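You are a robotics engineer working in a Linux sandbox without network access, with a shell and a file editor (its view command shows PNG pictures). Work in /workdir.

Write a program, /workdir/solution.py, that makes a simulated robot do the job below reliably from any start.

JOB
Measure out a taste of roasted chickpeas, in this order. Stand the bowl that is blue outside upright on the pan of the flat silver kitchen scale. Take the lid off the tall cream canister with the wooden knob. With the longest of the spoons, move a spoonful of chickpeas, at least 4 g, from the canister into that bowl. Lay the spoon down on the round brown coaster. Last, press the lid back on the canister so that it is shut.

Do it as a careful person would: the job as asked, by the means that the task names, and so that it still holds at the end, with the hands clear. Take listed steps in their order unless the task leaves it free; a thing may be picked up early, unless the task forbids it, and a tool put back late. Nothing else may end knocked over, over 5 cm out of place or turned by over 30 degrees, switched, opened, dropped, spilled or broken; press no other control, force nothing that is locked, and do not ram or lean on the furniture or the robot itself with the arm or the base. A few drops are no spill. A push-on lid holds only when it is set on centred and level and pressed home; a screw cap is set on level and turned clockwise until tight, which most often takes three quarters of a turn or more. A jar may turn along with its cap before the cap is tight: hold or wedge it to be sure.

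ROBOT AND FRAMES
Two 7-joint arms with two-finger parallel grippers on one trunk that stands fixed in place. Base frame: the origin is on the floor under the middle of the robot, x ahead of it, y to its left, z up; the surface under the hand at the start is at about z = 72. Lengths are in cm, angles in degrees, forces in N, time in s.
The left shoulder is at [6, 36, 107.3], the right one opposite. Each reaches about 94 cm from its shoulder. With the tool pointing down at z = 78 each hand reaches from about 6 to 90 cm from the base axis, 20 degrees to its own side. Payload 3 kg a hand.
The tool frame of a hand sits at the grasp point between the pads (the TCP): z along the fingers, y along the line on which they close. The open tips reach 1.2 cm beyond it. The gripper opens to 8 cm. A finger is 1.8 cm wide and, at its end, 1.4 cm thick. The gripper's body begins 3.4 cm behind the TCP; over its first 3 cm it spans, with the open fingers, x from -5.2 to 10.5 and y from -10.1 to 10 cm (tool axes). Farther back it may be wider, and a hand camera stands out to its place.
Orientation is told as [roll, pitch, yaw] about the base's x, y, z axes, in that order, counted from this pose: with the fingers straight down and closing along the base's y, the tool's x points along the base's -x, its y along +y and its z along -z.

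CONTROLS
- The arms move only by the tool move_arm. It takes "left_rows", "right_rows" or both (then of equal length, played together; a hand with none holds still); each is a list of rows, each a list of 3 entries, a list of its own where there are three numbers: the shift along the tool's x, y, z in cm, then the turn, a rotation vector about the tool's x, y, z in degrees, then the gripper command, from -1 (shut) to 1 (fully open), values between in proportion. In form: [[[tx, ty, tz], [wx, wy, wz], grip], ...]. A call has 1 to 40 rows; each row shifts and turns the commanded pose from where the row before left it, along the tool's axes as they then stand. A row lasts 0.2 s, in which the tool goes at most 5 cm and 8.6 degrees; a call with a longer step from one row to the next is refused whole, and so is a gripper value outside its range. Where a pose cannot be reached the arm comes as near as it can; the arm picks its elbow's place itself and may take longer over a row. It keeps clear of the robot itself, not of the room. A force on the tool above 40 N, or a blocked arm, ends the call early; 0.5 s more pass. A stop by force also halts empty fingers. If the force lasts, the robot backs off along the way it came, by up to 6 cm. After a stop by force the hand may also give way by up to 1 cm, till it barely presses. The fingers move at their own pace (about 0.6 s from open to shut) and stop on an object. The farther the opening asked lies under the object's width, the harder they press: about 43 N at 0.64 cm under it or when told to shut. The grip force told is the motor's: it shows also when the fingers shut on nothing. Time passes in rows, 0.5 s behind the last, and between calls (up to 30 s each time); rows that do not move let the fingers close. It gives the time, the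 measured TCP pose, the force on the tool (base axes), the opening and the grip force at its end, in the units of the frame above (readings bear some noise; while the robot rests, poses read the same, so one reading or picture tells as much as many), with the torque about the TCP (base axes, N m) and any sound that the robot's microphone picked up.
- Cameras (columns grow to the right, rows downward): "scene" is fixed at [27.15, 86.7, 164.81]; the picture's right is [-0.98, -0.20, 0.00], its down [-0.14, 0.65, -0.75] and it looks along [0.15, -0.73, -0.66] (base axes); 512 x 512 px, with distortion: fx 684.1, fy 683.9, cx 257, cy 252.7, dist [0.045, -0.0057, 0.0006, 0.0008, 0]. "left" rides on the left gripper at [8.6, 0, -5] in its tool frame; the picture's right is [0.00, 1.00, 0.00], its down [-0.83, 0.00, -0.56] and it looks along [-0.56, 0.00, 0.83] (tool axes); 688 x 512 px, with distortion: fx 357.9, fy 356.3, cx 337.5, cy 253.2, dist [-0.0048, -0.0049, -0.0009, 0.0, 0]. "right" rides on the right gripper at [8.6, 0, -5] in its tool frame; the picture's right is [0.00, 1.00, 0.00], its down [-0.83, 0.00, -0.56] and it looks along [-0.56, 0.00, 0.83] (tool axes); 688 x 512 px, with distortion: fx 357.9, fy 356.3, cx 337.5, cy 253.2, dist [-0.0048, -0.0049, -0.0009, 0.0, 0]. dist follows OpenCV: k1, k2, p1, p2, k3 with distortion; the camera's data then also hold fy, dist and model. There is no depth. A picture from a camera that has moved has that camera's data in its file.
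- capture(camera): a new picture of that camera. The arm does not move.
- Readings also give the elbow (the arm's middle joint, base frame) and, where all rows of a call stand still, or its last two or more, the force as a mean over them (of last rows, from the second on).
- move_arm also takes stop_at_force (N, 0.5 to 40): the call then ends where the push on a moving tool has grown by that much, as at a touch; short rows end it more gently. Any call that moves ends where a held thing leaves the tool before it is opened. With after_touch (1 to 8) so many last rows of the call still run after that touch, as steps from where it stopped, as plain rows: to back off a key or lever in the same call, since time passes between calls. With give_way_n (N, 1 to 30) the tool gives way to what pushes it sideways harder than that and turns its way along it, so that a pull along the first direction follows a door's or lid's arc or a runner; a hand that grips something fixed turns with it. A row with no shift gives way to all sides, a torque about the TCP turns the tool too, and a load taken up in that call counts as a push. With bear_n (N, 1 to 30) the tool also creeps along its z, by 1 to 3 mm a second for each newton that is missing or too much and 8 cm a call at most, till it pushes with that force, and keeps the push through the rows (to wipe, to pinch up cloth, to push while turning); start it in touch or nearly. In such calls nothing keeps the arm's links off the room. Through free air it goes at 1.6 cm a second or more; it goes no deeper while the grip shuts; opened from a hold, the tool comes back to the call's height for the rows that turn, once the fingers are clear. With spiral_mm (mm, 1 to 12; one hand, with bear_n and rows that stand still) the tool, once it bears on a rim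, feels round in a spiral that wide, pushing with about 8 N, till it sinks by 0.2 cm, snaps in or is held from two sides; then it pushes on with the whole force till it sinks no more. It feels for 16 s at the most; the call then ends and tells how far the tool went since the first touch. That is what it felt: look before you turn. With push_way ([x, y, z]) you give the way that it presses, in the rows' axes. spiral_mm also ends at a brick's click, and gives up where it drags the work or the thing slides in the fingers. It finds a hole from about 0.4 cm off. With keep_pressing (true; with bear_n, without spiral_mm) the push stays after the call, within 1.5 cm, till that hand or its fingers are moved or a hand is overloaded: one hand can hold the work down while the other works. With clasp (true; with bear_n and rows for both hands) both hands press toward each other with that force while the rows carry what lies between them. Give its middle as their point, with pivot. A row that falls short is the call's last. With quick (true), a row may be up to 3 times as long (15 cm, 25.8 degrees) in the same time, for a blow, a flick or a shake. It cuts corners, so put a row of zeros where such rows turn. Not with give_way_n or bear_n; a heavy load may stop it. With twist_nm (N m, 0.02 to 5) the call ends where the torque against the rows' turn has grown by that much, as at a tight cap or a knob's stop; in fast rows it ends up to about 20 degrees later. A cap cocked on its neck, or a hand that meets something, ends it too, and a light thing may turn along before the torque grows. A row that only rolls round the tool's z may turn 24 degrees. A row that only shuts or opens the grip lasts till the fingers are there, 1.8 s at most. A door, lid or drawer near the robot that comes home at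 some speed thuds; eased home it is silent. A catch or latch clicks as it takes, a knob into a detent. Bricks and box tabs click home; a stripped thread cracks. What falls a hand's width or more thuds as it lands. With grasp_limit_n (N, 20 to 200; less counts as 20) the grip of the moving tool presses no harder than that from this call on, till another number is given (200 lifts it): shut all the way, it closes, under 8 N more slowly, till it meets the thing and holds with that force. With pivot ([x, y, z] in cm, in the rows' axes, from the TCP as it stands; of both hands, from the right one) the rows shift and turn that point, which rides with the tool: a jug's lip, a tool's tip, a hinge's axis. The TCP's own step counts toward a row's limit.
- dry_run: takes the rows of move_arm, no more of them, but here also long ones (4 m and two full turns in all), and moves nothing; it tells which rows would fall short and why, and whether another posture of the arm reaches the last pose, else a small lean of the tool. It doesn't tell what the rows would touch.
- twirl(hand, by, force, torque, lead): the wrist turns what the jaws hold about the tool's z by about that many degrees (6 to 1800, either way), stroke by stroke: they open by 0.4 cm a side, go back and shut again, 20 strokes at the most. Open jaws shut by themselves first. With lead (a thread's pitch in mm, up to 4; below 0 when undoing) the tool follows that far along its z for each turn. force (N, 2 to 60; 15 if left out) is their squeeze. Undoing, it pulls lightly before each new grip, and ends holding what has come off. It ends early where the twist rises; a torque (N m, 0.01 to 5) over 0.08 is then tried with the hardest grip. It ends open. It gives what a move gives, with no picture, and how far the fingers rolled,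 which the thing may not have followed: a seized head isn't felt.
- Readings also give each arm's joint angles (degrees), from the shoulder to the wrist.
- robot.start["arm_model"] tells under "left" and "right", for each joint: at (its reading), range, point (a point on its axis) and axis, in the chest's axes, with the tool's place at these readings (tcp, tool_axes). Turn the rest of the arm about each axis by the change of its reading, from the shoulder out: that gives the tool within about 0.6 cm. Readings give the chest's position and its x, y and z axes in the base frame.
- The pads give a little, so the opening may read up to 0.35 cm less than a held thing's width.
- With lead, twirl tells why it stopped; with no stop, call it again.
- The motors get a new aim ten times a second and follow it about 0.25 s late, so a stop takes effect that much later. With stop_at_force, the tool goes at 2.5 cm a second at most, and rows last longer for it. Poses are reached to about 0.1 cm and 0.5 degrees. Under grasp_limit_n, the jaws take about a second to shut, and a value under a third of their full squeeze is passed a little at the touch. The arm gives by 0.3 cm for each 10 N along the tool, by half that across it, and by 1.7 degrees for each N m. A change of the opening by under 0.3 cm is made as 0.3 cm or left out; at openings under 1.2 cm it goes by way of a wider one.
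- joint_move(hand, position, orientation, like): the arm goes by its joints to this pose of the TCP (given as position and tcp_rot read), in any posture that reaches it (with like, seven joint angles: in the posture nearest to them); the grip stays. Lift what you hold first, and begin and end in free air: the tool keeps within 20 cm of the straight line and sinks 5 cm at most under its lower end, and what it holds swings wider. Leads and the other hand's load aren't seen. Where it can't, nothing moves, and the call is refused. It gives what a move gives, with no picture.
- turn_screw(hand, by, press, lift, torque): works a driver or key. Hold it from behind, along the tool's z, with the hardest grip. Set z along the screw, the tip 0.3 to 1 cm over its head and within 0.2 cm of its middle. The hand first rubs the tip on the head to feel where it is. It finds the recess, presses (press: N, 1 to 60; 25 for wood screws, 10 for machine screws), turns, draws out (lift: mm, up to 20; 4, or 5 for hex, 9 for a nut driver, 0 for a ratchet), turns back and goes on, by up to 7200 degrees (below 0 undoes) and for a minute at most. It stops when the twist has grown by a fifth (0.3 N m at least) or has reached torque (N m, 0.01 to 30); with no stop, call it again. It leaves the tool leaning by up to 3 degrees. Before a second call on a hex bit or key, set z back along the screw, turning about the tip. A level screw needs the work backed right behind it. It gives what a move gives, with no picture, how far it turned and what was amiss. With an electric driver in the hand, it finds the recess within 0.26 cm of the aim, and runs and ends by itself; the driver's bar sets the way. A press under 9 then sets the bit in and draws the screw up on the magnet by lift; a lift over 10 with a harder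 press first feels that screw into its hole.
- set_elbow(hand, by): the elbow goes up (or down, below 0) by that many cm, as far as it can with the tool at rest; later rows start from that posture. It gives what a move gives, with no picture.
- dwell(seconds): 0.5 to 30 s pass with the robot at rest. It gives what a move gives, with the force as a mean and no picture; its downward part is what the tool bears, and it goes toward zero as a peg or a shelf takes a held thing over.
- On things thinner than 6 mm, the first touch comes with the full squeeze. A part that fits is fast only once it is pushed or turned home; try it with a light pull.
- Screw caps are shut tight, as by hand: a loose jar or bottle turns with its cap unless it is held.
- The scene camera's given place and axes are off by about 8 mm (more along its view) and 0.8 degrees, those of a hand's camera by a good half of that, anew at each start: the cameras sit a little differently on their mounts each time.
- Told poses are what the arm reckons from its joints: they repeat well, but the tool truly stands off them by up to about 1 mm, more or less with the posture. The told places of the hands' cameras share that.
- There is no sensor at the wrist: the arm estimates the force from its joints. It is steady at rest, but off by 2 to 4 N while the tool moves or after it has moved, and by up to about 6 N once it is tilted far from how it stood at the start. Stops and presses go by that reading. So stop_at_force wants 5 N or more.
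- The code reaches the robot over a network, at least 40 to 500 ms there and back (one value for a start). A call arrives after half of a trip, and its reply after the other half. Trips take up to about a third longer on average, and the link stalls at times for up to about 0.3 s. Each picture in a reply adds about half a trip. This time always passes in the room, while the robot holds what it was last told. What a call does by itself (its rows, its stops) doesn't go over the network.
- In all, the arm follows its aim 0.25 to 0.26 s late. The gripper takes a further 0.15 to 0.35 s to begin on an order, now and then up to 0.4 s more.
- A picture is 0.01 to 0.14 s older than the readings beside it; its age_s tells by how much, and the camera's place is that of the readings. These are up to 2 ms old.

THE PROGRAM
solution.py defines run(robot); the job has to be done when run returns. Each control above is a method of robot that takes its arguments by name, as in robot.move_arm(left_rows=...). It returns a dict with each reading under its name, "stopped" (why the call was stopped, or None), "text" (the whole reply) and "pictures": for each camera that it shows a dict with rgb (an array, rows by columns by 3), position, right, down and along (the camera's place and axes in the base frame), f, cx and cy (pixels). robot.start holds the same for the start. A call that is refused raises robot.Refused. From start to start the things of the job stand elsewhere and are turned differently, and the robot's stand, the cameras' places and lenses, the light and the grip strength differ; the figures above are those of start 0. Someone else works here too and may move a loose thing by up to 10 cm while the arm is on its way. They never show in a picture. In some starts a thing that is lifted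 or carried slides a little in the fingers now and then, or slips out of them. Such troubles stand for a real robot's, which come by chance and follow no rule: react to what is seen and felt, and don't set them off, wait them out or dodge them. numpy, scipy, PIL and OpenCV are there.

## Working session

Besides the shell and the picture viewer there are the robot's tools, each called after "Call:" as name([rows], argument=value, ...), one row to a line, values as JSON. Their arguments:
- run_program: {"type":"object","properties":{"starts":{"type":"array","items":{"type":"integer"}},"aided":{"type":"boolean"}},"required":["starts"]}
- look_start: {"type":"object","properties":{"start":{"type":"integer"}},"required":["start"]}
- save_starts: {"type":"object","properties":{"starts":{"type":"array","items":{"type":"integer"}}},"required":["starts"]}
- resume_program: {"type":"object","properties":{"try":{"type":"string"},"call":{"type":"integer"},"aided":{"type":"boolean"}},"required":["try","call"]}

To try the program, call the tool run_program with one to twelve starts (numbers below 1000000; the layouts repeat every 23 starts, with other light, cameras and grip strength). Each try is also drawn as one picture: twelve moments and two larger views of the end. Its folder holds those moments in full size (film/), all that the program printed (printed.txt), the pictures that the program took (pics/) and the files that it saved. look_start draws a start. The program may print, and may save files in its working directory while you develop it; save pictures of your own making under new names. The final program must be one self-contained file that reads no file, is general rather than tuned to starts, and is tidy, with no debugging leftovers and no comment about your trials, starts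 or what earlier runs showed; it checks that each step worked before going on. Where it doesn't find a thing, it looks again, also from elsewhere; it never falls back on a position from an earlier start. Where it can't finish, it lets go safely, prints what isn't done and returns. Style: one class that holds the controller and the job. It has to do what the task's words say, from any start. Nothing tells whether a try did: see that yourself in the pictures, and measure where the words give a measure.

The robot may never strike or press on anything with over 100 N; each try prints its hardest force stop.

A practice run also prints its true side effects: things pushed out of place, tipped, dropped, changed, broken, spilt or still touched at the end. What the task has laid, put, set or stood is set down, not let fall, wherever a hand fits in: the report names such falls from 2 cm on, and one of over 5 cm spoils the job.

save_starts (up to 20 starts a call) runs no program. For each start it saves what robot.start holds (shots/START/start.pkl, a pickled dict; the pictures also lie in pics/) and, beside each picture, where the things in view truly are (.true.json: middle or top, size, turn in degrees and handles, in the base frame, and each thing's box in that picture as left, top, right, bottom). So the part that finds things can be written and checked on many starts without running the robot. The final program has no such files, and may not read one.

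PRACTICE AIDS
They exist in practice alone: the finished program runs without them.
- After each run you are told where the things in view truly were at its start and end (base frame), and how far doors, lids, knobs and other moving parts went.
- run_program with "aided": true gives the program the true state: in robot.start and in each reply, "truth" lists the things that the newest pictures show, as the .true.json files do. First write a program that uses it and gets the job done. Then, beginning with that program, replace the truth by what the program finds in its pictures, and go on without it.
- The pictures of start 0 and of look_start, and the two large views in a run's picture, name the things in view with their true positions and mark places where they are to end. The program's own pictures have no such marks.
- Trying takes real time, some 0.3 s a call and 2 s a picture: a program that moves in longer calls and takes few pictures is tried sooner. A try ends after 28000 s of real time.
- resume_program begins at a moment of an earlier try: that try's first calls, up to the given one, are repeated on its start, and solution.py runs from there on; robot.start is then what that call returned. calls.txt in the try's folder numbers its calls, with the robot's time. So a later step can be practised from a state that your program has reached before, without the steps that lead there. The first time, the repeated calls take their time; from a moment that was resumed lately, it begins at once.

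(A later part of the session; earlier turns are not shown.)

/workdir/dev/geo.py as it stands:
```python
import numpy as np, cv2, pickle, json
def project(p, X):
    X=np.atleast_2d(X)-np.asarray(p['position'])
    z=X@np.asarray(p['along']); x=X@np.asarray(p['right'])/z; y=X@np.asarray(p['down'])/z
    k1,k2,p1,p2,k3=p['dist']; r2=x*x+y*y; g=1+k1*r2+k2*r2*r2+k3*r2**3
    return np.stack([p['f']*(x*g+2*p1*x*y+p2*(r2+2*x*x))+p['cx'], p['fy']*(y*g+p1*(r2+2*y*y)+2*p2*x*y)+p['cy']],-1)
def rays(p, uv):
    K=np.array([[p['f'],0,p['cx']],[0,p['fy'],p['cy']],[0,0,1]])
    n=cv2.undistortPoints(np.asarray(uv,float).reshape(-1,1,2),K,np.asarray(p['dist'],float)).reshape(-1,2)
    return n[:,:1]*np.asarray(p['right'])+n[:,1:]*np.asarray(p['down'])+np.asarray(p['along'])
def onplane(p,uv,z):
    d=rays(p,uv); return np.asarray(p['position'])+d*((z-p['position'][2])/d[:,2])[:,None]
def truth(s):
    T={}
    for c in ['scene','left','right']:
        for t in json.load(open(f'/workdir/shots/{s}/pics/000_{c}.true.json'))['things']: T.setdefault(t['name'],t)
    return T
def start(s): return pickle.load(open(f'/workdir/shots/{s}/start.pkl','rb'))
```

```bash
cd /workdir && cat src/c_plan.py src/d_vision.py
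```

```text
    # ------------------------------------------------------------------ planning

    @staticmethod
    def posture(hand, poses):
        """With the elbow up: the wrist's place, its bend and its twist for tool poses."""
        across, along = poses[..., :3, 0], poses[..., :3, 2]
        wrist = flange = poses[..., :3, 3] - WRIST_BACK * along
        for _ in range(3):
            line = wrist - SHOULDER[hand]
            reach, line = np.sqrt(dot(line, line)), unit(line)
            cosine = (reach ** 2 + FOREARM ** 2 - UPPER_ARM ** 2) / (2 * reach * FOREARM)
            slope = np.arccos(np.clip(cosine, -1, 1)) + np.radians(12)
            forearm = np.cos(slope) * line + np.sin(slope) * unit(line * line[..., 2:] - (0, 0, 1))
            outward = unit(forearm - dot(forearm, along) * along)
            wrist = flange - WRIST_ASIDE * outward
        bend = np.degrees(np.arccos(dot(forearm, along)))[..., 0]
        twist = np.degrees(np.arctan2(dot(np.cross(outward, across), along), -dot(outward, across)))[..., 0]
        return wrist, bend, WRIST_MIDDLE[hand] + wrap(twist - WRIST_MIDDLE[hand])

    def arm_room(self, hand, poses):
        """Margin to the arm's full stretch, a straight wrist and the wrist's stop, all scaled as cm."""
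        wrist, bend, twist = self.posture(hand, poses)
        stretch = UPPER_ARM + FOREARM - 0.5 - np.linalg.norm(wrist - SHOULDER[hand], axis=-1)
        return np.minimum.reduce([stretch, bend / 6, (WRIST_SWING - np.abs(twist - WRIST_MIDDLE[hand])) / 10])

    def clearance(self, points, ignore=()):
        """Distance from points to the nearest thing or clutter."""
        cells = (points - (AREA[0], AREA[2], TABLE + CELL / 2)) / CELL
        nearest = ndimage.map_coordinates(self.clutter, np.moveaxis(cells, -1, 0), order=1, mode="nearest")
        for name, pose in self.things.items():
            if name != self.held and name not in ignore:
                length, width, rounding, height = SOLID[name]
                local = place(inv(pose), points)
                side = np.hypot(*np.moveaxis(np.maximum(np.abs(local[..., :2]) - (length, width), 0), -1, 0)) - rounding
                top = local[..., 2] - height
                gap = np.hypot(np.maximum(side, 0), np.maximum(top, 0)) + np.minimum(np.maximum(side, top), 0)
                nearest = np.minimum(nearest, gap)
        return nearest

    def load(self):
        """Points of the held thing in the tool's frame."""
        return place(self.in_hand, BODY[self.held][::5]) if self.held else np.zeros((0, 3))

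    def hand_room(self, hand, poses, ignore=(), load=np.zeros((0, 3))):
        wrist = self.clearance(self.posture(hand, poses)[0][..., None, :], ignore)[..., 0] - 6.5
        return np.minimum(self.clearance(place(poses, np.vstack([HAND, load])), ignore).min(-1), wrist)

    def room(self, hand, poses, ignore=(), load=np.zeros((0, 3))):
        return np.minimum(self.hand_room(hand, poses, ignore, load), self.arm_room(hand, poses))

    def effort(self, hand, poses):
        """A small cost for the wrist's turn from its present pose to each of these."""
        return np.abs(self.posture(hand, poses)[2] - self.posture(hand, self.tool(hand))[2]) / 1500

    def roomiest(self, paths, ignore=(), cost=0.0):
        """Index of the best among paths of the working hand, an array of shape (paths, poses, 4, 4)."""
        room = self.room(self.hand, paths, ignore).min(1)
        best = np.argmax(merit(room) - self.effort(self.hand, paths[:, 0]) - cost)
        if room[best] < 0:
            raise RuntimeError(f"the {self.hand} hand has no room")
        return best

    def plan_transfer(self, name, grips, target, base):
        """Hand and grip with which a round thing is best brought to a target pose on the thing `base`."""
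        plans = []
        for hand, grip in itertools.product(HANDS, grips):
            picks = self.things[name] @ HEADINGS @ grip
            room = self.room(hand, picks, (name,))
            there = self.room(hand, target @ HEADINGS @ grip, (name, base))
            swing = np.abs(self.posture(hand, picks)[2][:, None] - self.posture(hand, target @ HEADINGS @ grip)[2])
            worth = (merit(np.minimum(room[:, None], there)) - swing / 1000).max(1) - self.effort(hand, picks)
            best = worth.argmax()
            plans.append((worth[best] + 0.05 * (hand == self.hand), hand, HEADINGS[best] @ grip))
        return max(plans, key=lambda plan: plan[0])[1:]

    def spoon_room(self, hand, grips, name, path):
        """For each grip, the margin with which the hand leads the spoon along a path at a thing."""
        poses = self.things[name] @ HEADINGS[:, None, None] @ path[:, None] @ grips
        return self.room(hand, poses, ("spoon", "coaster")).min(1).max(0)

    def plan_spoon(self, grips, scooping):
        """Hand and grip for what the spoon has still to do, and whether it can be taken so where it lies."""
        plans = []
        for hand in HANDS:
            pick = self.room(hand, self.things["spoon"] @ grips, ("spoon", "coaster"))
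            work = rest = self.spoon_room(hand, grips, "coaster", SPOON_REST[None])
            if scooping:
                work = np.minimum(self.spoon_room(hand, grips, "canister", scoop_path(self.fill + DIG)[1:]),
                                  self.spoon_room(hand, grips, "bowl", POUR))
            for index, grip in enumerate(grips):
                worth = sum(weight * max(merit(room[index]) + (room[index] > LEAST_ROOM), floor)
                            for weight, room, floor in ((1.0, work, -np.inf), (0.6, pick, 0), (0.3, rest, 0)))
                plans.append((worth - 0.02 * index, hand, grip, pick[index] > LEAST_ROOM))
        return max(plans, key=lambda plan: plan[0])[1:]

    def any_spoon_grip(self):
        """Hand and grip with which the spoon is most easily taken up, just to move it."""
        rooms = np.array([self.room(hand, self.things["spoon"] @ CARRY_GRIPS, ("spoon", "coaster")) for hand in HANDS])
        hand, grip = np.unravel_index(np.argmax(merit(rooms) - 0.01 * np.arange(len(CARRY_GRIPS))), rooms.shape)
        return HANDS[hand], CARRY_GRIPS[grip]

    def spoon_space(self):
        """Points low over the table that the hand needs to take the spoon up and to lay it down."""
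        hand, grip, _ = self.plan_spoon(SCOOP_GRIPS, True)
        rests = self.things["coaster"] @ HEADINGS @ SPOON_REST @ grip
        poses = [self.things["spoon"] @ grip, rests[self.room(hand, rests, ("spoon", "coaster")).argmax()]]
        points = np.vstack(place(np.array(poses), HAND))
        return points[points[:, 2] < TABLE + 7]

    def pan_place(self):
        """The bowl's place on the pan: a little aside if it would crowd the spoon."""
        pan = self.things["scale"] @ PAN
        x, y, _ = place(inv(pan) @ self.things["spoon"], (-4.5, 0, 0))
        return pan @ shift(y=-1.5 * np.sign(y) if np.hypot(x, y) < 21 else 0.0)

    def free_place(self, next_hand, next_grip, reserved=None):
        """A pose on the bare table for the held thing, from which a hand can take it up again."""
        low, high = self.table_box
        spots = block((low[0], high[0]), (low[1], high[1]), (TABLE, TABLE), 2.5)
        spots = spots[self.clearance(spots + (0, 0, 0.5)) > SOLID[self.held][2] + 1]
        poses = (np.array([shift(*spot) for spot in spots])[:, None] @ HEADINGS[::2]).reshape(-1, 4, 4)
        points = place(poses, BODY[self.held][::5])
        room = np.minimum(points[..., :2] - low, high - points[..., :2]).min((1, 2)) + 3
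        room = np.minimum(room, 0.6 * self.clearance(points).min(1))
        if reserved is not None:
            gap = np.linalg.norm(poses[:, None, :2, 3] - reserved[:, :2], axis=2).min(1) - SOLID[self.held][2]
            room = np.minimum(room, np.maximum(gap, 0.6 + 0.05 * gap))
        cost = np.linalg.norm(poses[:, :2, 3] - self.things[self.held][:2, 3], axis=1) / 300
        keep = np.argsort(cost - merit(room))[:900]
        poses, tools = poses[keep], poses[keep] @ inv(self.in_hand)
        room = np.minimum.reduce([room[keep], self.room(self.hand, tools), self.room(next_hand, poses @ next_grip)])
        if not len(room) or room.max() < 0:
            raise RuntimeError(f"there is no free place for the {self.held}")
        return poses[np.argmax(merit(room) - cost[keep] - self.effort(self.hand, tools))]
    # ------------------------------------------------------------------ seeing

    def snap(self, hand):
        """A new picture with its camera data and a mask of the fingers."""
        picture = self.robot.capture(camera=hand)["pictures"][hand]
        told = np.eye(4)
        told[:3] = np.column_stack([picture[key] for key in ("right", "down", "along", "position")])
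        told[:3, :3] = Rotation.from_matrix(told[:3, :3]).as_matrix()
        rgb = np.asarray(picture["rgb"], np.float32)
        view = {"hand": hand, "told": told, "camera": told @ self.mount_error[hand], "picture": picture,
                "log": np.log(cv2.GaussianBlur(rgb, (0, 0), 0.7) + 20), "hidden": np.zeros(rgb.shape[:2], np.uint8)}
        half = self.reading[hand + "_gripper_width"] / 2
        for side in (-1, 1):
            self.hide(view, view["hidden"], place(self.tool(hand), (FINGER + (0, half, 0)) * (1, side, 1)))
        return view

    @staticmethod
    def project(view, points, camera=None):
        local = place(inv(view["camera"] if camera is None else camera), points)
        lens = view["picture"]
        depth = np.maximum(local[..., 2], 0.5)
        x, y = local[..., 0] / depth, local[..., 1] / depth
        k1, k2, p1, p2, k3 = lens["dist"]
        r2 = np.minimum(x * x + y * y, 2.0)
        gain = 1 + r2 * (k1 + r2 * (k2 + r2 * k3))
        return np.stack([lens["cx"] + lens["f"] * (x * gain + 2 * p1 * x * y + p2 * (r2 + 2 * x * x)),
                         lens["cy"] + lens["fy"] * (y * gain + 2 * p2 * x * y + p1 * (r2 + 2 * y * y))], -1)

    def hide(self, view, mask, points):
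        hull = cv2.convexHull(np.round(self.project(view, points)).astype(np.int32))
        cv2.fillConvexPoly(mask, hull, 1)
        cv2.polylines(mask, [hull], True, 1, 7)

    def screened(self, view, name, top):
        """Mask of the fingers and of the things that may hide a thing whose top is at this height."""
        mask = view["hidden"].copy()
        for other, pose in self.things.items():
            if name not in (other, self.held) and (other == self.held or pose[2, 3] + SOLID[other][3] > top + 1):
                for part in SHAPES[other]:
                    self.hide(view, mask, place(pose, part[0]))
        return mask

    @staticmethod
    def sample(image, pixels, outside=0.0):
        pixels = pixels.astype(np.float32)
        return cv2.remap(image, pixels[..., 0], pixels[..., 1], cv2.INTER_LINEAR,
                         borderMode=cv2.BORDER_CONSTANT, borderValue=(outside,) * 4)

    @staticmethod
    def trace(flat, points, spacing):
        """Evenly spaced points on the hull of a flattened body, with outward normals."""
        corners = cv2.convexHull(flat.astype(np.float32), returnPoints=False)[:, 0]
        corners = np.append(corners, corners[0])
        sides = np.diff(flat[corners], axis=0)
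        lengths = np.linalg.norm(sides, axis=1) + 1e-9
        ends = np.cumsum(lengths)
        count = int(np.clip(ends[-1] / spacing, 24, 160))
        at = (np.arange(count) + 0.5) * ends[-1] / count
        side = np.searchsorted(ends, at)
        back = ((ends[side] - at) / lengths[side])[:, None]
        traced = points[corners[side]] * back + points[corners[side + 1]] * (1 - back)
        return traced, sides[side, ::-1] * (1, -1) / lengths[side, None], flat[corners].astype(np.float32)

    def outline(self, flatten, name, spacing):
        """For each part of a thing, the points and normals of its visible outline."""
        parts = SHAPES[name]
        traced = [self.trace(flatten(part[0]), part[0], spacing) for part in parts]
        result = []
        for index, (points, normals, _) in enumerate(traced):
            keep = np.ones(len(points), bool)
            if parts[index][3]:
                probes = flatten(points) + 0.3 * spacing * normals
                for other in traced[:index] + traced[index + 1:]:
                    keep &= [cv2.pointPolygonTest(other[2], tuple(map(float, p)), False) < 0 for p in probes]
            result.append((points[keep], normals[keep]))
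        return result

    def edges(self, view, name, pose, reach, hidden):
        """Search up to `reach` cm across a thing's outline for edges in the picture."""
        px_per_cm = view["picture"]["f"] / np.linalg.norm(pose[:3, 3] - view["camera"][:3, 3])
        span = int(np.clip(reach * px_per_cm, 3, 45))
        steps = np.arange(-span - 1, span + 2)
        found = []
        outline = self.outline(lambda points: self.project(view, place(pose, points)), name, 4.0)
        for index, (points, normals) in enumerate(outline):
            contrast = SHAPES[name][index][1]
            pixels = self.project(view, place(pose, points))
            seen = np.zeros(0, bool)
            if len(points):
                seen = self.sample(hidden, pixels[:, None] + normals[:, None] * [[-3], [3]], 1).max(1) == 0
            if not seen.any():
                continue
            points, normals, pixels = points[seen], normals[seen], pixels[seen]
            line = pixels[:, None] + steps[:, None] * normals[:, None]
            aside = normals[:, None, ::-1] * (1, -1)
            colours = sum(self.sample(view["log"], line + k * aside, np.nan) for k in (-1.5, 0, 1.5)) / 3
            drop, sharp = (np.nan_to_num((c[:, :-2] - c[:, 2:]) @ contrast) for c in (colours, np.exp(colours)))
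            if contrast is MIRROR:
                drop, sharp = np.maximum(drop, -0.6 * drop), np.maximum(sharp, -0.6 * sharp)
            inner = steps[2:-2]
            peak = (drop[:, 1:-1] >= drop[:, :-2]) & (drop[:, 1:-1] > drop[:, 2:])
            merit = peak * drop[:, 1:-1] * np.exp(-0.7 * (inner / span) ** 2)
            near = np.abs(inner - inner[merit.argmax(1), None]) <= 2
            rows, best = np.arange(len(points)), (near * sharp[:, 1:-1]).argmax(1)
            a, b, c = (sharp[rows, best + k] for k in range(3))
            offset = inner[best] + np.clip(0.5 * (c - a) / np.maximum(2 * b - a - c, 1e-6), -1, 1)
            found.append(np.c_[points, normals, pixels + offset[:, None] * normals,
                               merit.max(1) > 0.07, np.full(len(points), index)])
        return np.vstack(found) if found else np.zeros((0, 9))

    def misfit(self, view, pose, edges, camera=None):
        pixels = self.project(view, place(pose, edges[:, :3]), camera)
        return ((pixels - edges[:, 5:7]) * edges[:, 3:5]).sum(1)

    def fit(self, view, name, start, freedom, reach=0.8, pivot=np.eye(4)):
        """Refine a pose on the picture's edges.

        `freedom` tells how far each of the six coordinates of the frame `pivot` on the thing may be
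        off. Gives the pose, the share of the visible outline that lies on edges, and those edges.
        """
        basis = np.diag(freedom)[:, np.nonzero(freedom)[0]]
        hidden = self.screened(view, name, start[2, 3] + SOLID[name][3])
        px_per_cm = view["picture"]["f"] / np.linalg.norm(start[:3, 3] - view["camera"][:3, 3])

        def moved(x):
            return start @ pivot @ nudge(basis @ x) @ inv(pivot)

        x = np.zeros(basis.shape[1])
        for span in (reach, reach / 2, 0.2, 0.2):
            edges = self.edges(view, name, moved(x), span, hidden)
            strong = edges[edges[:, 7] > 0]
            if len(strong) < 20:
                return start, 0.0, strong
            width = max(0.6, 0.2 * span * px_per_cm)
            for _ in range(4):
                error = self.misfit(view, moved(x), strong)
                slope = np.column_stack([self.misfit(view, moved(x + step), strong) - error
                                         for step in 1e-3 * np.eye(len(x))]) / 1e-3
                weighted = slope.T / (1 + (error / width) ** 2)
                x = x - np.linalg.solve(weighted @ slope + 4 * np.eye(len(x)), weighted @ error + 4 * x)
        agree = (edges[:, 7] > 0) & (np.abs(self.misfit(view, moved(x), edges)) < max(1.2, 0.13 * px_per_cm))
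        parts = [agree[edges[:, 8] == index] for index in range(len(SHAPES[name]))]
        shares = [part.mean() for part in parts if len(part) >= 20] or [0.0]
        return moved(x), float(min(agree.mean(), np.mean(shares))), edges[agree]

    @staticmethod
    def floor_grid(cell, z):
        x, y = np.meshgrid(np.arange(AREA[0], AREA[1], cell), np.arange(AREA[2], AREA[3], cell), indexing="ij")
        return np.dstack([x, y, np.full_like(x, z)])

    def edge_maps(self, view, contrast, z, cell):
        """How well the picture, laid on a level plane, shows an edge in each of 16 directions."""
        pixels = self.project(view, self.floor_grid(cell, z))
        flat = self.sample(cv2.GaussianBlur(view["log"] @ np.float32(contrast), (0, 0), 0.7), pixels)
        seen = cv2.erode(1 - self.sample(view["hidden"], pixels, 1), np.ones((5, 5), np.uint8))
        dx, dy = (-cv2.Sobel(flat, cv2.CV_32F, axis, 1 - axis) / 4 for axis in (0, 1))
        size = np.hypot(dx, dy) + 1e-6
        strength = seen * size ** 2 / (size ** 2 + 0.15 ** 2)
        maps = []
        for angle in np.arange(16) * np.pi / 8:
            along = (np.float32(np.cos(angle)) * dx + np.float32(np.sin(angle)) * dy) / size
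            along = np.maximum(along, -0.85 * along if contrast is MIRROR else 0)
            maps.append(cv2.dilate(strength * along ** 4, np.ones((3, 3), np.uint8)))
        return maps

    def candidates(self, view, name, foot):
        """Likely poses of a thing that stands at height `foot`, from a search of the whole picture."""
        cell, pad = 0.25, 60
        layers = []
        for part, (points, normals) in zip(SHAPES[name], self.outline(lambda p: p[:, :2], name, 0.6)):
            if part[2] is not None:
                maps = [np.pad(m, pad) for m in self.edge_maps(view, part[1], foot + part[2], cell)]
                every = 1 + len(points) // 48
                layers.append((maps, points[::every], np.degrees(np.arctan2(*normals[::every, ::-1].T))))
        rows, cols = np.array(layers[0][0][0].shape) - 2 * pad
        best, best_yaw = np.zeros((2, rows, cols), np.float32)
        for yaw in range(0, 360, 3) if FREEDOM[name][5] else [0]:
            score = np.ones((rows, cols), np.float32)
            for maps, points, angles in layers:
                total = np.zeros_like(score)
                offsets = np.round(place(turn(z=yaw), points)[:, :2] / cell).astype(int) + pad
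                for (i, j), way in zip(offsets, np.round((angles + yaw) / 22.5).astype(int) % 16):
                    total += maps[way][i:i + rows, j:j + cols]
                score *= total / len(points)
            best_yaw[score > best] = yaw
            best = np.maximum(best, score)
        best = cv2.GaussianBlur(best, (0, 0), 0.7) ** (1 / len(layers))
        poses = []
        while len(poses) < 3 and best.max() > 0.25:
            i, j = np.unravel_index(best.argmax(), best.shape)
            pose = shift(AREA[0] + i * cell, AREA[2] + j * cell, foot) @ turn(z=best_yaw[i, j])
            poses.append((float(best[i, j]), pose))
            best[max(i - 12, 0):i + 13, max(j - 12, 0):j + 13] = 0
        return poses

    def identify(self, views):
        """Place each thing where the pictures agree best that it stands."""
        for name in ("bowl", "scale", "coaster", "spoon", "lid"):
            foot = TABLE + LID_SEAT * (name == "lid")
            finds = [find for view in views for find in self.candidates(view, name, foot)]
            merits = [sum(score ** 4 for score, other in finds if alike(pose, other, 3.0, 20.0)) for _, pose in finds]
            if max(merits, default=0) > 0.1:
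                leader = finds[np.argmax(merits)][1]
                self.things[name] = max((find for find in finds if alike(leader, find[1], 3.0, 20.0)),
                                        key=lambda find: find[0])[1]
        if "lid" in self.things:
            self.things["canister"] = self.things["lid"] @ shift(z=-LID_SEAT)

    def calibrate(self, views):
        """Correct both cameras' mounts, and the things' poses, so that all pictures agree."""
        names = [name for name in self.things if name != "canister"]
        spread = np.concatenate([(0.4, 0.4, 0.4, 0.3, 0.3, 0.3)] * 2 + [FREEDOM[name] for name in names])
        start, x = [np.eye(4), np.eye(4)] + [self.things[name] for name in names], np.zeros((spread > 0).sum())

        def poses(x):
            deltas = np.zeros(len(spread))
            deltas[spread > 0] = x * spread[spread > 0]
            return dict(zip([*HANDS, *names], (p @ nudge(d) for p, d in zip(start, deltas.reshape(-1, 6)))))

        def errors(x):
            now = poses(x)
            return np.concatenate([self.misfit(view, now[name], edges, view["told"] @ now[view["hand"]])
                                   for view, name, edges in seen] + [3 * x])

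        for reach in (2.0, 0.8):
            seen = []
            for view, name in itertools.product(views, names):
                _, support, edges = self.fit(view, name, self.things[name], FREEDOM[name] + reach * UPWARD, reach)
                if support > 0.5:
                    seen.append((view, name, edges))
            x = optimize.least_squares(errors, x, loss="soft_l1", f_scale=reach, max_nfev=12).x
            found = poses(x)
            self.mount_error = {hand: found.pop(hand) for hand in HANDS}
            self.things.update(found, canister=found["lid"] @ shift(z=-LID_SEAT))
            for view in views:
                view["camera"] = view["told"] @ self.mount_error[view["hand"]]

    @staticmethod
    def covered(view):
        """Where a picture shows something other than the dark, plain table."""
        colour = cv2.GaussianBlur(view["log"], (0, 0), 1.5)
        colour -= np.median(colour[view["hidden"] == 0], axis=0)
        mask = (colour.mean(2) > 0.7) | (np.abs(colour[..., 0] - colour[..., 1]) > 0.1)
        labels, _ = ndimage.label(1 - cv2.morphologyEx(np.uint8(mask), cv2.MORPH_CLOSE, np.ones((13, 13), np.uint8)))
        return np.uint8(labels != np.bincount(labels[labels > 0]).argmax())

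    def map_clutter(self, views):
        """Distance to whatever else stands around: the space through which no picture sees bare table."""
        cells = np.stack([self.floor_grid(CELL, TABLE + (k + 0.5) * CELL) for k in range(20)], 2)
        filled, empty = np.zeros((2, *cells.shape[:3]), int)
        for view in views:
            known = view["hidden"].copy()
            for name, pose in self.things.items():
                self.hide(view, known, place(pose, BODY[name]))
            pixels = self.project(view, cells).reshape(len(cells), -1, 2)
            seen, covered = (self.sample(mask, pixels).reshape(filled.shape) for mask in (1 - known, self.covered(view)))
            filled += seen & covered
            empty += seen & (1 - covered)
        labels, _ = ndimage.label((filled > 1) & (empty == 0))
        standing = np.isin(labels, labels[:, :, :2]) & (labels > 0)
        for level in range(1, cells.shape[2]):
            standing[..., level] |= standing[..., level - 1] & (empty[..., level] == 0)
        standing[0, 0, 0] = True
        standing = np.pad(standing, ((0, 0), (0, 0), (0, 8)))
        self.clutter = CELL * (ndimage.distance_transform_edt(~standing) - ndimage.distance_transform_edt(standing))
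```

```bash
cd /workdir && cat src/e_job.py
```

```text
    def fill_depth(self, view):
        """How far under the canister's rim its plain wall gives way to chickpeas."""
        canister, depths = self.things["canister"], np.arange(2.0, 9.0, 0.1)
        wall = np.array([lathe((5.1, CANISTER_HEIGHT - depth)) for depth in depths])
        eye = place(inv(canister), view["camera"][:3, 3])
        mouth = eye + (wall - eye) * (eye[2] - CANISTER_HEIGHT) / (eye[2] - wall[..., 2:])
        seen = np.hypot(mouth[..., 0], mouth[..., 1]) < 4.4
        red = view["log"][..., 0]
        grain = np.abs(cv2.GaussianBlur(red, (0, 0), 1.0) - cv2.GaussianBlur(red, (0, 0), 2.0))
        rough = (self.sample(grain, self.project(view, place(canister, wall))) * seen).sum(1) / (seen.sum(1) + 1e-6)
        return depths[np.argmax(rough > (rough.min() + np.percentile(rough, 75)) / 2)]

    def read_display(self, view):
        return np.nan

    def look(self, name, askew=False):
        """Update a thing's pose from a new picture; gives the picture, or None if the thing isn't seen."""
        view, known = self.snap(self.hand), self.things[name]
        freedom = FREEDOM[name] + (ASKEW if askew else UPWARD)
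        finds = [(known, *self.fit(view, name, known, freedom))]
        if finds[0][2] < 0.7:
            for foot in {round(known[2, 3], 1), TABLE, TABLE + askew * PAN[2, 3]}:
                finds += [(guess, *self.fit(view, name, guess, freedom))
                          for _, guess in self.candidates(view, name, foot) if apart(guess, known) < 25]
        guess, pose, support, edges = max(finds, key=lambda find: find[2] * min(len(find[3]), 100))
        if support < (0.45 if guess is known else 0.6) or len(edges) < 36:
            return None
        if not askew:
            pose[2, 3] = guess[2, 3]
        elif tilt(pose) < 6:
            foot = min(FOOT_LEVELS, key=lambda level: abs(level - pose[2, 3]))
            pose = shift(*pose[:2, 3], foot if abs(foot - pose[2, 3]) < 0.7 else pose[2, 3]) @ turn(z=heading(pose))
        if name == "lid" and self.lid_is_on() and pose[2, 3] == TABLE + LID_SEAT:
            self.things["canister"] = shift(*pose[:2, 3], TABLE)
        self.things[name] = pose
        return view

    def lookouts(self, point, heights):
        """Bring the camera over a point, to another side of it at each turn of the loop."""
        cost = np.zeros(len(HEADINGS))
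        for height in heights:
            poses = shift(*point) @ HEADINGS @ shift(4, 6, height) @ turn(y=-20) @ turn(z=180) @ DOWN @ inv(CAMERA)
            best = self.roomiest(poses[:, None], cost=cost)
            cost += np.roll(0.5 * np.abs(np.linspace(-1, 1, len(cost))), best)
            self.travel(poses[best], *self.pace())
            yield

    def inspect(self, name, heights=(28, 32, 36), askew=False):
        """Look at a thing from above, from one side after another till it is seen; gives the picture."""
        for _ in self.lookouts(place(self.things[name], (0, 0, SOLID[name][3])), heights):
            view = self.look(name, askew)
            if view:
                return view
        raise RuntimeError(f"the {name} is not to be seen")

    def find(self, name, askew=False):
        """Look for a thing from here and, if need be, from other places."""
        return self.look(name, askew) or self.inspect(name, askew=askew)

    def weigh(self):
        """The grams that the scale shows, or NaN if its display can't be read from any side."""
        for _ in self.lookouts(place(self.things["scale"] @ DISPLAY, (-4, 0, 0)), (26, 24, 28)):
            view = self.look("scale")
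            grams = self.read_display(view) if view else np.nan
            if view:
                return grams
        return np.nan

    def survey(self):
        """Find all things with both cameras, calibrate these, and map the clutter."""
        views, self.things = [], {}
        for lap in range(3):
            for x, y, z, yaw, pitch in SURVEY:
                goals = {hand: self.stance(hand, x - 5 * lap, y + 5 * lap, z + 3 * lap, yaw, pitch) for hand in HANDS}
                self.play({hand: self.route(hand, [goals[hand]]) for hand in HANDS})
                views += [self.snap(hand) for hand in HANDS]
            self.identify(views)
            if len(self.things) == len(SHAPES):
                break
        else:
            raise RuntimeError("not found: " + ", ".join(set(SHAPES) - set(self.things)))
        self.calibrate(views)
        self.map_clutter(views)
        points = np.vstack([place(pose, BODY[name]) for name, pose in self.things.items()])
        points = points[points[:, 2] < TABLE + 2, :2]
        self.table_box = points.min(0), points.max(0)

    # ------------------------------------------------------------------ handling

    def take(self, name, plan):
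        """Grasp a thing with the hand and grip that `plan` gives, and follow it if it is moved."""
        for _ in range(4):
            hand, grip = plan()
            self.use(hand)
            self.opening[hand] = GAP[name]
            planned = self.things[name]
            self.travel(shift(z=HOVER) @ self.upright(name) @ grip)
            self.find(name)
            if alike(planned, self.things[name], 1.5, 25) and self.descend(name, grip) and self.grasp(name):
                return
        raise RuntimeError(f"the {name} could not be grasped")

    def upright(self, name):
        return shift(*self.things[name][:3, 3]) @ turn(z=heading(self.things[name]))

    def descend(self, name, grip):
        """Lower the open fingers round a thing; False if it has gone or something is in the way."""
        goal = self.upright(name) @ grip
        self.travel(shift(z=HOVER - 3) @ goal)
        there = self.move([shift(z=3) @ goal], 0.5, stop_at_force=GUARD_N) and self.look(name)
        if there and alike(goal, self.upright(name) @ grip, 0.8, 5):
            goal = self.upright(name) @ grip
            goals = [shift(z=2) @ goal, shift(z=-0.5 * (name == "spoon")) @ goal]
            self.move(goals, 0.4, stop_at_force=5 if name == "spoon" else GUARD_N)
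            if self.tool()[2, 3] < goal[2, 3] + 0.4:
                if name == "spoon":
                    self.rise(0.15)
                return True
        self.rise(HOVER - 3)
        self.find(name)
        return False

    def grasp(self, name):
        """Shut the fingers and note how the thing lies in them; False if they don't have it."""
        self.set_jaws(0.0)
        narrowest, widest = GRIP_WIDTH[name]
        if narrowest < self.reading[self.hand + "_gripper_width"] < widest:
            view, known = self.snap(self.hand), self.things[name]
            pose, support, _ = self.fit(view, name, known, FREEDOM[name] + UPWARD)
            if support > 0.4:
                pose[2, 3] = known[2, 3]
                self.held, self.in_hand = name, inv(self.tool()) @ pose
                self.hold_bias = inv(self.fit(view, name, pose, SLIDE[name], 0.6, inv(self.in_hand))[0]) @ pose
                return True
        self.set_jaws(GAP[name])
        self.rise(HOVER)
        self.find(name)
        return False

    def check_hold(self):
        """See whether the held thing has slid in the fingers, and allow for that."""
        view, name, pivot = self.snap(self.hand), self.held, inv(self.in_hand)
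        expected = self.things[name] @ inv(self.hold_bias)
        _, unmoved, _ = self.fit(view, name, expected, 0.01 * np.array(SLIDE[name]), 0.2, pivot)
        starts = [expected @ pivot @ turn(y=angle) @ inv(pivot) for angle in (0, -5, 5, -11, 11, -18, -26)]
        pose, support, _ = max((self.fit(view, name, start, SLIDE[name], 0.6, pivot) for start in starts),
                               key=lambda find: find[1])
        if support > max(0.55, unmoved + 0.12):
            self.things[name] = pose @ self.hold_bias
            self.in_hand = inv(self.tool()) @ self.things[name]

    def holding(self, pose):
        """The tool pose that brings the held thing to a pose."""
        return pose @ inv(self.in_hand)

    def pace(self):
        """Step, turn and pivot for carrying what is held."""
        if self.laden:
            return 1.0, 3.0, place(self.in_hand, (6.4, 0, 1.4))
        return (2.2, 5.5, self.in_hand[:3, 3]) if self.held else ()

    def carry(self, pose, ignore=()):
        self.travel(self.holding(pose), *self.pace(), ignore=ignore)

    def best_heading(self, target, path=np.eye(4)[None], ignore=()):
        """The turn about a target's axis at which the held thing is best led along a path there."""
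        return target @ HEADINGS[self.roomiest(self.holding(target @ HEADINGS[:, None] @ path), ignore)]

    def hover(self, base, aim, height, ignore=()):
        """Carry the held thing over the pose that `aim` gives on the thing `base`, and follow that if it is moved."""
        for _ in range(4):
            planned, pose = self.things[base], aim()
            self.carry(shift(z=height) @ pose, ignore)
            self.check_hold()
            self.find(base)
            if alike(planned, self.things[base], 1.0, 10):
                pose = self.things[base] @ inv(planned) @ pose
                self.carry(shift(z=height) @ pose, ignore)
                return pose
        raise RuntimeError(f"the {base} does not stay in its place")

    def release(self):
        name, self.held = self.held, None
        self.set_jaws(GAP[name])
        self.go([shift(z=3) @ self.tool(), shift(z=HOVER) @ self.tool()], 1.5)

    def set_down(self, pose):
        """Lower the held thing from just above a pose till it rests there, and let go."""
        name, goal = self.held, self.holding(pose)
        beyond = 0.0 if name == "spoon" else 1.5
        touched = not self.move([shift(z=1.3) @ goal, shift(z=-beyond) @ goal], 0.3, stop_at_force=6)
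        if touched and self.tool()[2, 3] > goal[2, 3] + 1.2:
            raise RuntimeError(f"something is in the way of the {name}")
        self.release()
        self.find(name, askew=True)

    def put_aside(self, next_hand, next_grip, reserved=None):
        pose = self.free_place(next_hand, next_grip, reserved)
        self.carry(shift(z=1.8) @ pose)
        self.check_hold()
        self.set_down(pose)

    # ------------------------------------------------------------------ the job

    def bowl_is_on_pan(self):
        return alike(self.things["bowl"], self.things["scale"] @ PAN, 2.6) and tilt(self.things["bowl"]) < 6

    def lid_is_on(self):
        return self.held != "lid" and alike(self.things["lid"], shift(z=LID_SEAT) @ self.things["canister"], 0.8)

    def stand_bowl(self):
        if not self.held and not self.bowl_is_on_pan():
            self.take("bowl", lambda: self.plan_transfer("bowl", RIM_GRIPS, self.pan_place(), "scale"))
            self.rise(3.4, 1.0)
            self.check_hold()
        if self.held:
            self.set_down(self.hover("scale", lambda: self.best_heading(self.pan_place(), ignore=("scale",)), 1.8))
        self.empty_grams = self.weigh()
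        if not self.bowl_is_on_pan():
            raise RuntimeError("the bowl does not stand upright in the middle of the pan")

    def take_lid(self):
        seat = shift(z=LID_SEAT) @ self.things["canister"]
        self.take("lid", lambda: self.plan_transfer("lid", [KNOB_GRIP], seat, "canister"))
        self.rise(2.5, 0.4)
        self.check_hold()

    def open_canister(self):
        if not self.held and self.things["lid"][2, 3] > TABLE + 5:
            self.take_lid()
            if self.last_sound != "pop" and not self.look("canister"):
                self.set_down(shift(z=-2.5) @ self.things["lid"])
                raise RuntimeError("the lid did not come off")
        if self.held:
            self.put_aside(self.hand, inv(self.in_hand), self.spoon_space())
        self.fill = self.fill_depth(self.inspect("canister", (21, 26, 31)))

    def take_spoon(self, scooping):
        """Get the spoon into a hand that can do what is left, by way of the table if need be."""
        grips = SCOOP_GRIPS if scooping else np.vstack([SCOOP_GRIPS, CARRY_GRIPS[::2]])
        hand, grip, in_reach = self.plan_spoon(grips, scooping)
        if not self.held and not in_reach:
            self.take("spoon", self.any_spoon_grip)
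            self.rise(3.0, 1.0)
        if self.held:
            self.put_aside(hand, grip)

        def plan():
            hand, grip, in_reach = self.plan_spoon(grips, scooping)
            if not in_reach:
                raise RuntimeError("the spoon's handle is blocked")
            return hand, grip

        self.take("spoon", plan)
        self.rise(3.0, 1.0)
        self.check_hold()

    def lead_spoon(self, poses, step, spin, **options):
        return self.move(self.holding(poses), step, spin, place(self.in_hand, SPOON_TIP[:3, 3]), **options)

    def scoop(self):
        path = scoop_path(self.fill + DIG + 0.4 * self.spoonfuls)
        level = self.hover(
            "canister", lambda: self.best_heading(self.things["canister"], path, ("canister",)) @ path[-1], 0.5)
        path = level @ inv(path[-1]) @ path
        self.laden = False
        entered = self.lead_spoon(path[:1], 1.0, 6.0) and self.lead_spoon(path[1:2], 0.5, 3.0, stop_at_force=GUARD_N)
        if entered:
            self.lead_spoon(path[2:5], 0.4, 3.0, stop_at_force=10)
        if not entered or not self.lead_spoon(path[5:], 0.4, 3.0, stop_at_force=10):
            self.rise(self.fill + DIG + 3, 1.0)
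            raise RuntimeError("the spoon met something in the canister")
        self.laden = True

    def pour(self):
        level = self.hover("bowl", lambda: self.best_heading(self.things["bowl"], POUR) @ POUR[0], 0.0)
        poured = self.lead_spoon(level @ inv(POUR[0]) @ POUR, 0.6, 4.0, stop_at_force=GUARD_N)
        self.stay(3)
        self.rise(6.0)
        self.laden = False
        if not poured:
            raise RuntimeError("the spoon met something in the bowl")

    def serve(self):
        if not self.held:
            self.take_spoon(True)
        self.scoop()
        self.pour()
        self.spoonfuls += 1
        self.grams = self.weigh() - self.empty_grams
        if self.grams < WANTED_GRAMS:
            raise RuntimeError(f"only {self.grams:.0f} g are in the bowl")
        if np.isnan(self.grams) and self.spoonfuls < 2:
            raise RuntimeError("the scale can't be read, so one spoonful may be too little")

    def spoon_is_on_coaster(self):
        points = place(inv(self.things["coaster"]) @ self.things["spoon"], [(0, 0, 0), (6.4, 0, 0)])
        return not self.held and np.linalg.norm(points, axis=1).max() < 4.7

    def rest_spoon(self):
        rest = SPOON_REST[None]
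        if not self.spoon_is_on_coaster():
            if not self.held or self.spoon_room(self.hand, inv(self.in_hand)[None], "coaster", rest) < LEAST_ROOM:
                self.take_spoon(False)
            self.set_down(self.hover(
                "coaster", lambda: self.best_heading(self.things["coaster"], rest, ("coaster",)) @ SPOON_REST, 3.0))
        self.find("coaster")
        if not self.spoon_is_on_coaster():
            raise RuntimeError("the spoon does not lie on the coaster")

    def shut_canister(self):
        if not self.held:
            self.take_lid()
        seat = self.hover("canister", lambda: self.best_heading(shift(z=LID_SEAT) @ self.things["canister"],
                                                                ignore=("canister",)), 4.5)
        self.last_sound = None
        self.move([shift(z=3) @ self.holding(seat), shift(z=-0.6) @ self.holding(seat)], 0.25, stop_at_force=8)
        if self.things["lid"][2, 3] > seat[2, 3] + 0.6:
            self.stay(5, bear_n=12, spiral_mm=7)
        self.stay(8, bear_n=20 if self.last_sound == "snap" else 30)
        self.release()
        self.find("lid", askew=True)
        if self.last_sound != "snap" or not self.lid_is_on():
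            raise RuntimeError("the lid has not snapped shut")

    def withdraw(self):
        """Set down what is still held and take the hand away."""
        if self.held:
            self.put_aside(self.hand, inv(self.in_hand))
        if self.clutter is not None:
            self.park()

    def recover(self):
        """Get the hand clear after a mishap, and see where a thing that slipped out has come to lie."""
        if self.held:
            self.rise(2.0, 1.0)
        elif self.tool()[2, 3] < TABLE + 22:
            self.set_jaws(max(self.opening[self.hand], GAP["spoon"]))
            self.rise(8.0, 1.5)
        if self.lost:
            self.things[self.lost] = shift(z=TABLE - self.things[self.lost][2, 3]) @ self.upright(self.lost)
            self.find(self.lost, askew=True)
            self.lost = None

    def attempt(self, step):
        """Do a step, and again after a mishap; False if it fails each time."""
        for count in range(5):
            try:
                if count:
                    self.recover()
                step()
                return True
            except (RuntimeError, self.robot.Refused) as trouble:
                print(f"Trouble: {trouble}.")
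        return False

    def run(self):
        steps = [(self.survey, "find the things"), (self.stand_bowl, "stand the bowl on the scale"),
                 (self.open_canister, "take the lid off"), (self.serve, "spoon the chickpeas into the bowl"),
                 (self.rest_spoon, "lay the spoon on the coaster"), (self.shut_canister, "press the lid on"),
                 (self.withdraw, "take the hand away")]
        while steps and self.attempt(steps[0][0]):
            steps.pop(0)
        if steps:
            self.attempt(self.withdraw)
            print("Not done: " + ", ".join(words for _, words in steps[:-1] or steps) + ".")
        elif np.isnan(self.grams):
            print("Done, but the weight of the chickpeas could not be read.")
        else:
            print(f"Done, with {self.grams:.0f} g of chickpeas in the bowl.")


def run(robot):
    TasteJob(robot).run()
```

```bash
cd /workdir && cat dev/debug.py dev/build.sh dev/sub.py dev/vt.py dev/lg.sh; ls dev runs
```

```text
# ---- development harness (not part of the final program)
import pickle, time, traceback, json
NAMES={'bowl':'rinsing bowl','scale':'kitchen scale','coaster':'coaster','canister':'chickpea canister','lid':'lid','spoon':'spoon'}
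class Spy:
    def __init__(s, robot): s.r=robot; s.start=robot.start; s.Refused=robot.Refused; s.truth={}; s.calls=0; s.fresh={}
    def __getattr__(s, name):
        def call(**kw):
            d=getattr(s.r,name)(**kw); s.calls+=1
            if d.get('truth') is not None and d.get('pictures'):
                s.fresh={t['name']:t for t in d['truth']}; s.truth.update(s.fresh)
            return d
        return call
class Debug(TasteJob):
    def __init__(s, robot):
        super().__init__(Spy(robot)); s.log=open('log.txt','w'); s.n=0; s.notes=[]
    def say(s,*a): print(f"[{s.robot.calls} {s.reading['clock']:.0f}s]",*a,file=s.log,flush=True)
    def err(s,name):
        t=s.robot.fresh.get(NAMES[name])
        if not t: return ''
        c=place(s.things[name],(0,0,{'bowl':3.4,'scale':.9,'coaster':.3,'canister':6.75,'lid':2.2,'spoon':.9}[name]))
        return f"err={(c-t['centre']).round(2).tolist()} tilt={tilt(s.things[name]):.0f}/{t.get('tilt')}"+(f" yaw={wrap(heading(s.things[name])-t['yaw']):.0f}" if name=='spoon' else '')
    def snap(s,hand):
        v=super().snap(hand); s.n+=1; p=v['picture']
        pickle.dump({'pic':p,'truth':list(s.robot.fresh.values()),'read':{k:x for k,x in s.reading.items() if k not in('pictures','text','truth')},'things':dict(s.things),'held':s.held,'in_hand':s.in_hand,'bias':s.hold_bias,'mount':s.mount_error,'hand':hand},open(f'p{s.n:02d}.pkl','wb'))
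        return v
    def send(s,paths,**o):
        try: super().send(paths,**o)
        finally:
            h=list(paths)[0]; r=s.reading; d=inv(paths[h][-1])@s.tool(h)
            s.say(' mv',h[0],len(paths[h]),o or '',r[h+'_position'],f"d={np.linalg.norm(d[:3,3]):.2f}/{np.linalg.norm(rotvec(d)):.1f}",'F',r[h+'_wrist_force'],'w',r[h+'_gripper_width'],'q',np.round(r[h+'_joint angles']).astype(int).tolist(),f"tw={s.posture(h,s.tool(h))[2]:.0f}",r.get('heard') or '',(r['stopped'] or '').replace('stopped in ','')[:70])
    def fit(s,view,name,*a,**k):
        r=super().fit(view,name,*a,**k); s.fits.append(f'{r[1]:.2f}/{len(r[2])}'); return r
    fits=[]
    def look(s,name,*a,**k):
        s.fits=[]; old=s.things[name]; r=super().look(name,*a,**k)
        s.say('look',f'p{s.n:02d}',name,r is not None,s.fits,f'moved={apart(old,s.things[name]):.2f}',s.err(name))
        if apart(old,s.things[name])>1.5: s.notes.append(f'{name} moved {apart(old,s.things[name]):.0f}@{s.robot.calls}')
        return r
    def grasp(s,name):
        s.fits=[]; r=super().grasp(name); s.say('grasp',f'p{s.n:02d}',name,r,s.fits,s.err(name),'in_hand',s.in_hand[:3,3].round(2),'bias',s.hold_bias[:3,3].round(2),rotvec(s.hold_bias).round(1)); return r
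    def check_hold(s):
        s.fits=[]; old=s.in_hand; name=s.held; r=super().check_hold(); d=s.in_hand@inv(old)
        s.say('hold',f'p{s.n:02d}',name,s.fits,d[:3,3].round(2),rotvec(d).round(1),s.err(name)); return r
    def fill_depth(s,view):
        r=super().fill_depth(view); s.say('fill',f'p{s.n:02d}',round(r,1)); s.notes.append(f'fill {r:.1f}'); return r
    def read_display(s,view):
        r=super().read_display(view); s.say('display',f'p{s.n:02d}',r); return r
    def recover(s):
        s.say('RECOVER',traceback.format_stack()[-2][:0]); return super().recover()
    def attempt(s,step):
        s.say('STEP',step.__name__)
        def wrapped():
            try: step()
            except Exception as e: s.say('ERROR',e,[f'{f.name}:{f.lineno}' for f in traceback.extract_tb(e.__traceback__)][1:]); raise
        r=super().attempt(wrapped)
        if step.__name__=='survey':
            s.say(' '.join(f"{n}{(p[:2,3]-s.robot.truth[NAMES[n]]['centre'][:2]).round(2)}" for n,p in s.things.items() if NAMES[n] in s.robot.truth))
            pickle.dump((s.things,s.clutter,s.table_box,s.mount_error),open('survey.pkl','wb'))
        return r
def run(robot):
    job=Debug(robot)
    try: job.run()
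    except Exception as e:
        job.say(traceback.format_exc()); print('CRASH',repr(e)[:150])
    print(job.notes)
#!/bin/bash
cd /workdir; cat src/*.py > solution.py; [ "$1" = final ] || cat dev/debug.py >> solution.py; python3 -c "import solution"; wc -l solution.py
def sub(p,*pairs):
    p='/workdir/'+p; s=open(p).read()
    for a,b in pairs:
        assert a in s,a
        s=s.replace(a,b)
    open(p,'w').write(s)
def between(p,a,b):
    s=open('/workdir/'+p).read(); i=s.index(a); return s[i:s.index(b,i)]
import sys,time,pickle,json,glob,os
exec(''.join(open(f).read() for f in sorted(glob.glob('/workdir/src/*.py'))))
from geo import truth,start
class Fake:
    def __init__(s,n): s.start=start(n%23)
def V(n=0): return TasteJob(Fake(n))
NAMES={'bowl':'rinsing bowl','scale':'kitchen scale pan','coaster':'coaster','canister':'chickpea canister','lid':'lid','spoon':'spoon'}
def tpose(T,name):
    t=T[NAMES[name]]
    if name=='scale': return shift(t['top'][0]-1.8,t['top'][1],72)
    return shift(t['centre'][0],t['centre'][1],72 if name in('canister','bowl') and t['centre'][2]-t['size'][2]/2<72.1 else t['centre'][2]-t['size'][2]/2)@turn(z=t['yaw'] if name=='spoon' else 0)
def load(v,f):
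    d=pickle.load(open(f,'rb')); p=d['pic']
    h=d.get('hand') or min(HANDS,key=lambda h:np.linalg.norm(np.array(d['read'][h+'_position'])-p['position']))
    v.reading=d['read']; v.robot.capture=lambda camera:{'pictures':{h:p}}; v.hand=h
    if 'things' in d: v.things=dict(d['things']); v.held=d['held']; v.mount_error=d['mount']
    return v.snap(h),{t['name']:t for t in (d['truth'] or [])}
def draw(v,view,items,k=1):
    im=cv2.resize(view['picture']['rgb'][...,::-1],None,fx=k,fy=k,interpolation=cv2.INTER_CUBIC)
    for c in cv2.findContours(view['hidden'],cv2.RETR_LIST,cv2.CHAIN_APPROX_SIMPLE)[0]: cv2.polylines(im,[c*k],True,(255,0,255),1)
    for name,pose in items:
        for pts,_ in v.outline(lambda p:v.project(view,place(pose,p)),name,4.0):
            for u in v.project(view,place(pose,pts)): cv2.circle(im,tuple(np.round((u+0.5)*k-0.5).astype(int)),0 if k<3 else 1,(0,255,0),-1)
    return im
def crop(v,view,name,pose,size=300):
    u=v.project(view,place(pose,np.vstack([p[0] for p in SHAPES[name]]))); c=(u.min(0)+u.max(0))/2; w=(u.max(0)-u.min(0)).max()*1.12
    k=size/w; M=np.array([[k,0,size/2-k*c[0]],[0,k,size/2-k*c[1]]])
    im=cv2.warpAffine(view['picture']['rgb'][...,::-1].copy(),M,(size,size),flags=cv2.INTER_CUBIC)
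    for pts,_ in v.outline(lambda p:v.project(view,place(pose,p)),name,8/k):
        for p in v.project(view,place(pose,pts)): cv2.circle(im,tuple(np.round(M@[*p,1]).astype(int)),0,(0,255,0),-1)
    return im
def mosaic(ims,cols,out):
    ims=ims+[ims[0]*0]*(-len(ims)%cols)
    cv2.imwrite(out,np.vstack([np.hstack(ims[i:i+cols]) for i in range(0,len(ims),cols)]))
#!/bin/bash
# lg.sh run_start from to [width]
awk -v a=$2 -v b=$3 '{n=substr($1,2)+0; if(n>=a&&n<=b)print}' /workdir/runs/${1/_/_start}/log.txt | tr -d ",'" | sed -E 's/q \[[-0-9 ]*\] tw=[-0-9]*//; s/\{stop_at_force: ([0-9.]*)\}/S\1/; s/the force on the tool changed.*/FORCE/; s/  +/ /g' | cut -c1-${4:-150}
dev:
base.py
bowlprof.py
build.sh
calib.pkl
clutter.pkl
debug.py
e1.py
e2.py
e3.py
e4.py
e5.py
e6.py
geo.py
lg.sh
m0.png
m1.png
m2.png
m3.png
mont.py
mounts.pkl
ov.py
side.py
sim.py
sub.py
summ.py
t.png
t1.py
t10.py
t11.py
t12.py
t13.py
t14.py
t15.py
t16.py
t17.py
t2.png
t2.py
t3.py
t4.py
t5.py
t6.py
t7.py
t8.py
t9.py
tile.py
vt.py
z.png
z.py
z2.png

runs:
003_start0
004_start0
005_start0
006_start0
007_start1
007_start2
007_start3
007_start5
008_start0
008_start11
008_start14
008_start18
008_start19
008_start4
008_start6
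008_start8
009_start0
009_start17
009_start2
009_start5
010_start46
010_start47
010_start48
010_start49
010_start50
010_start51
010_start52
010_start53
```

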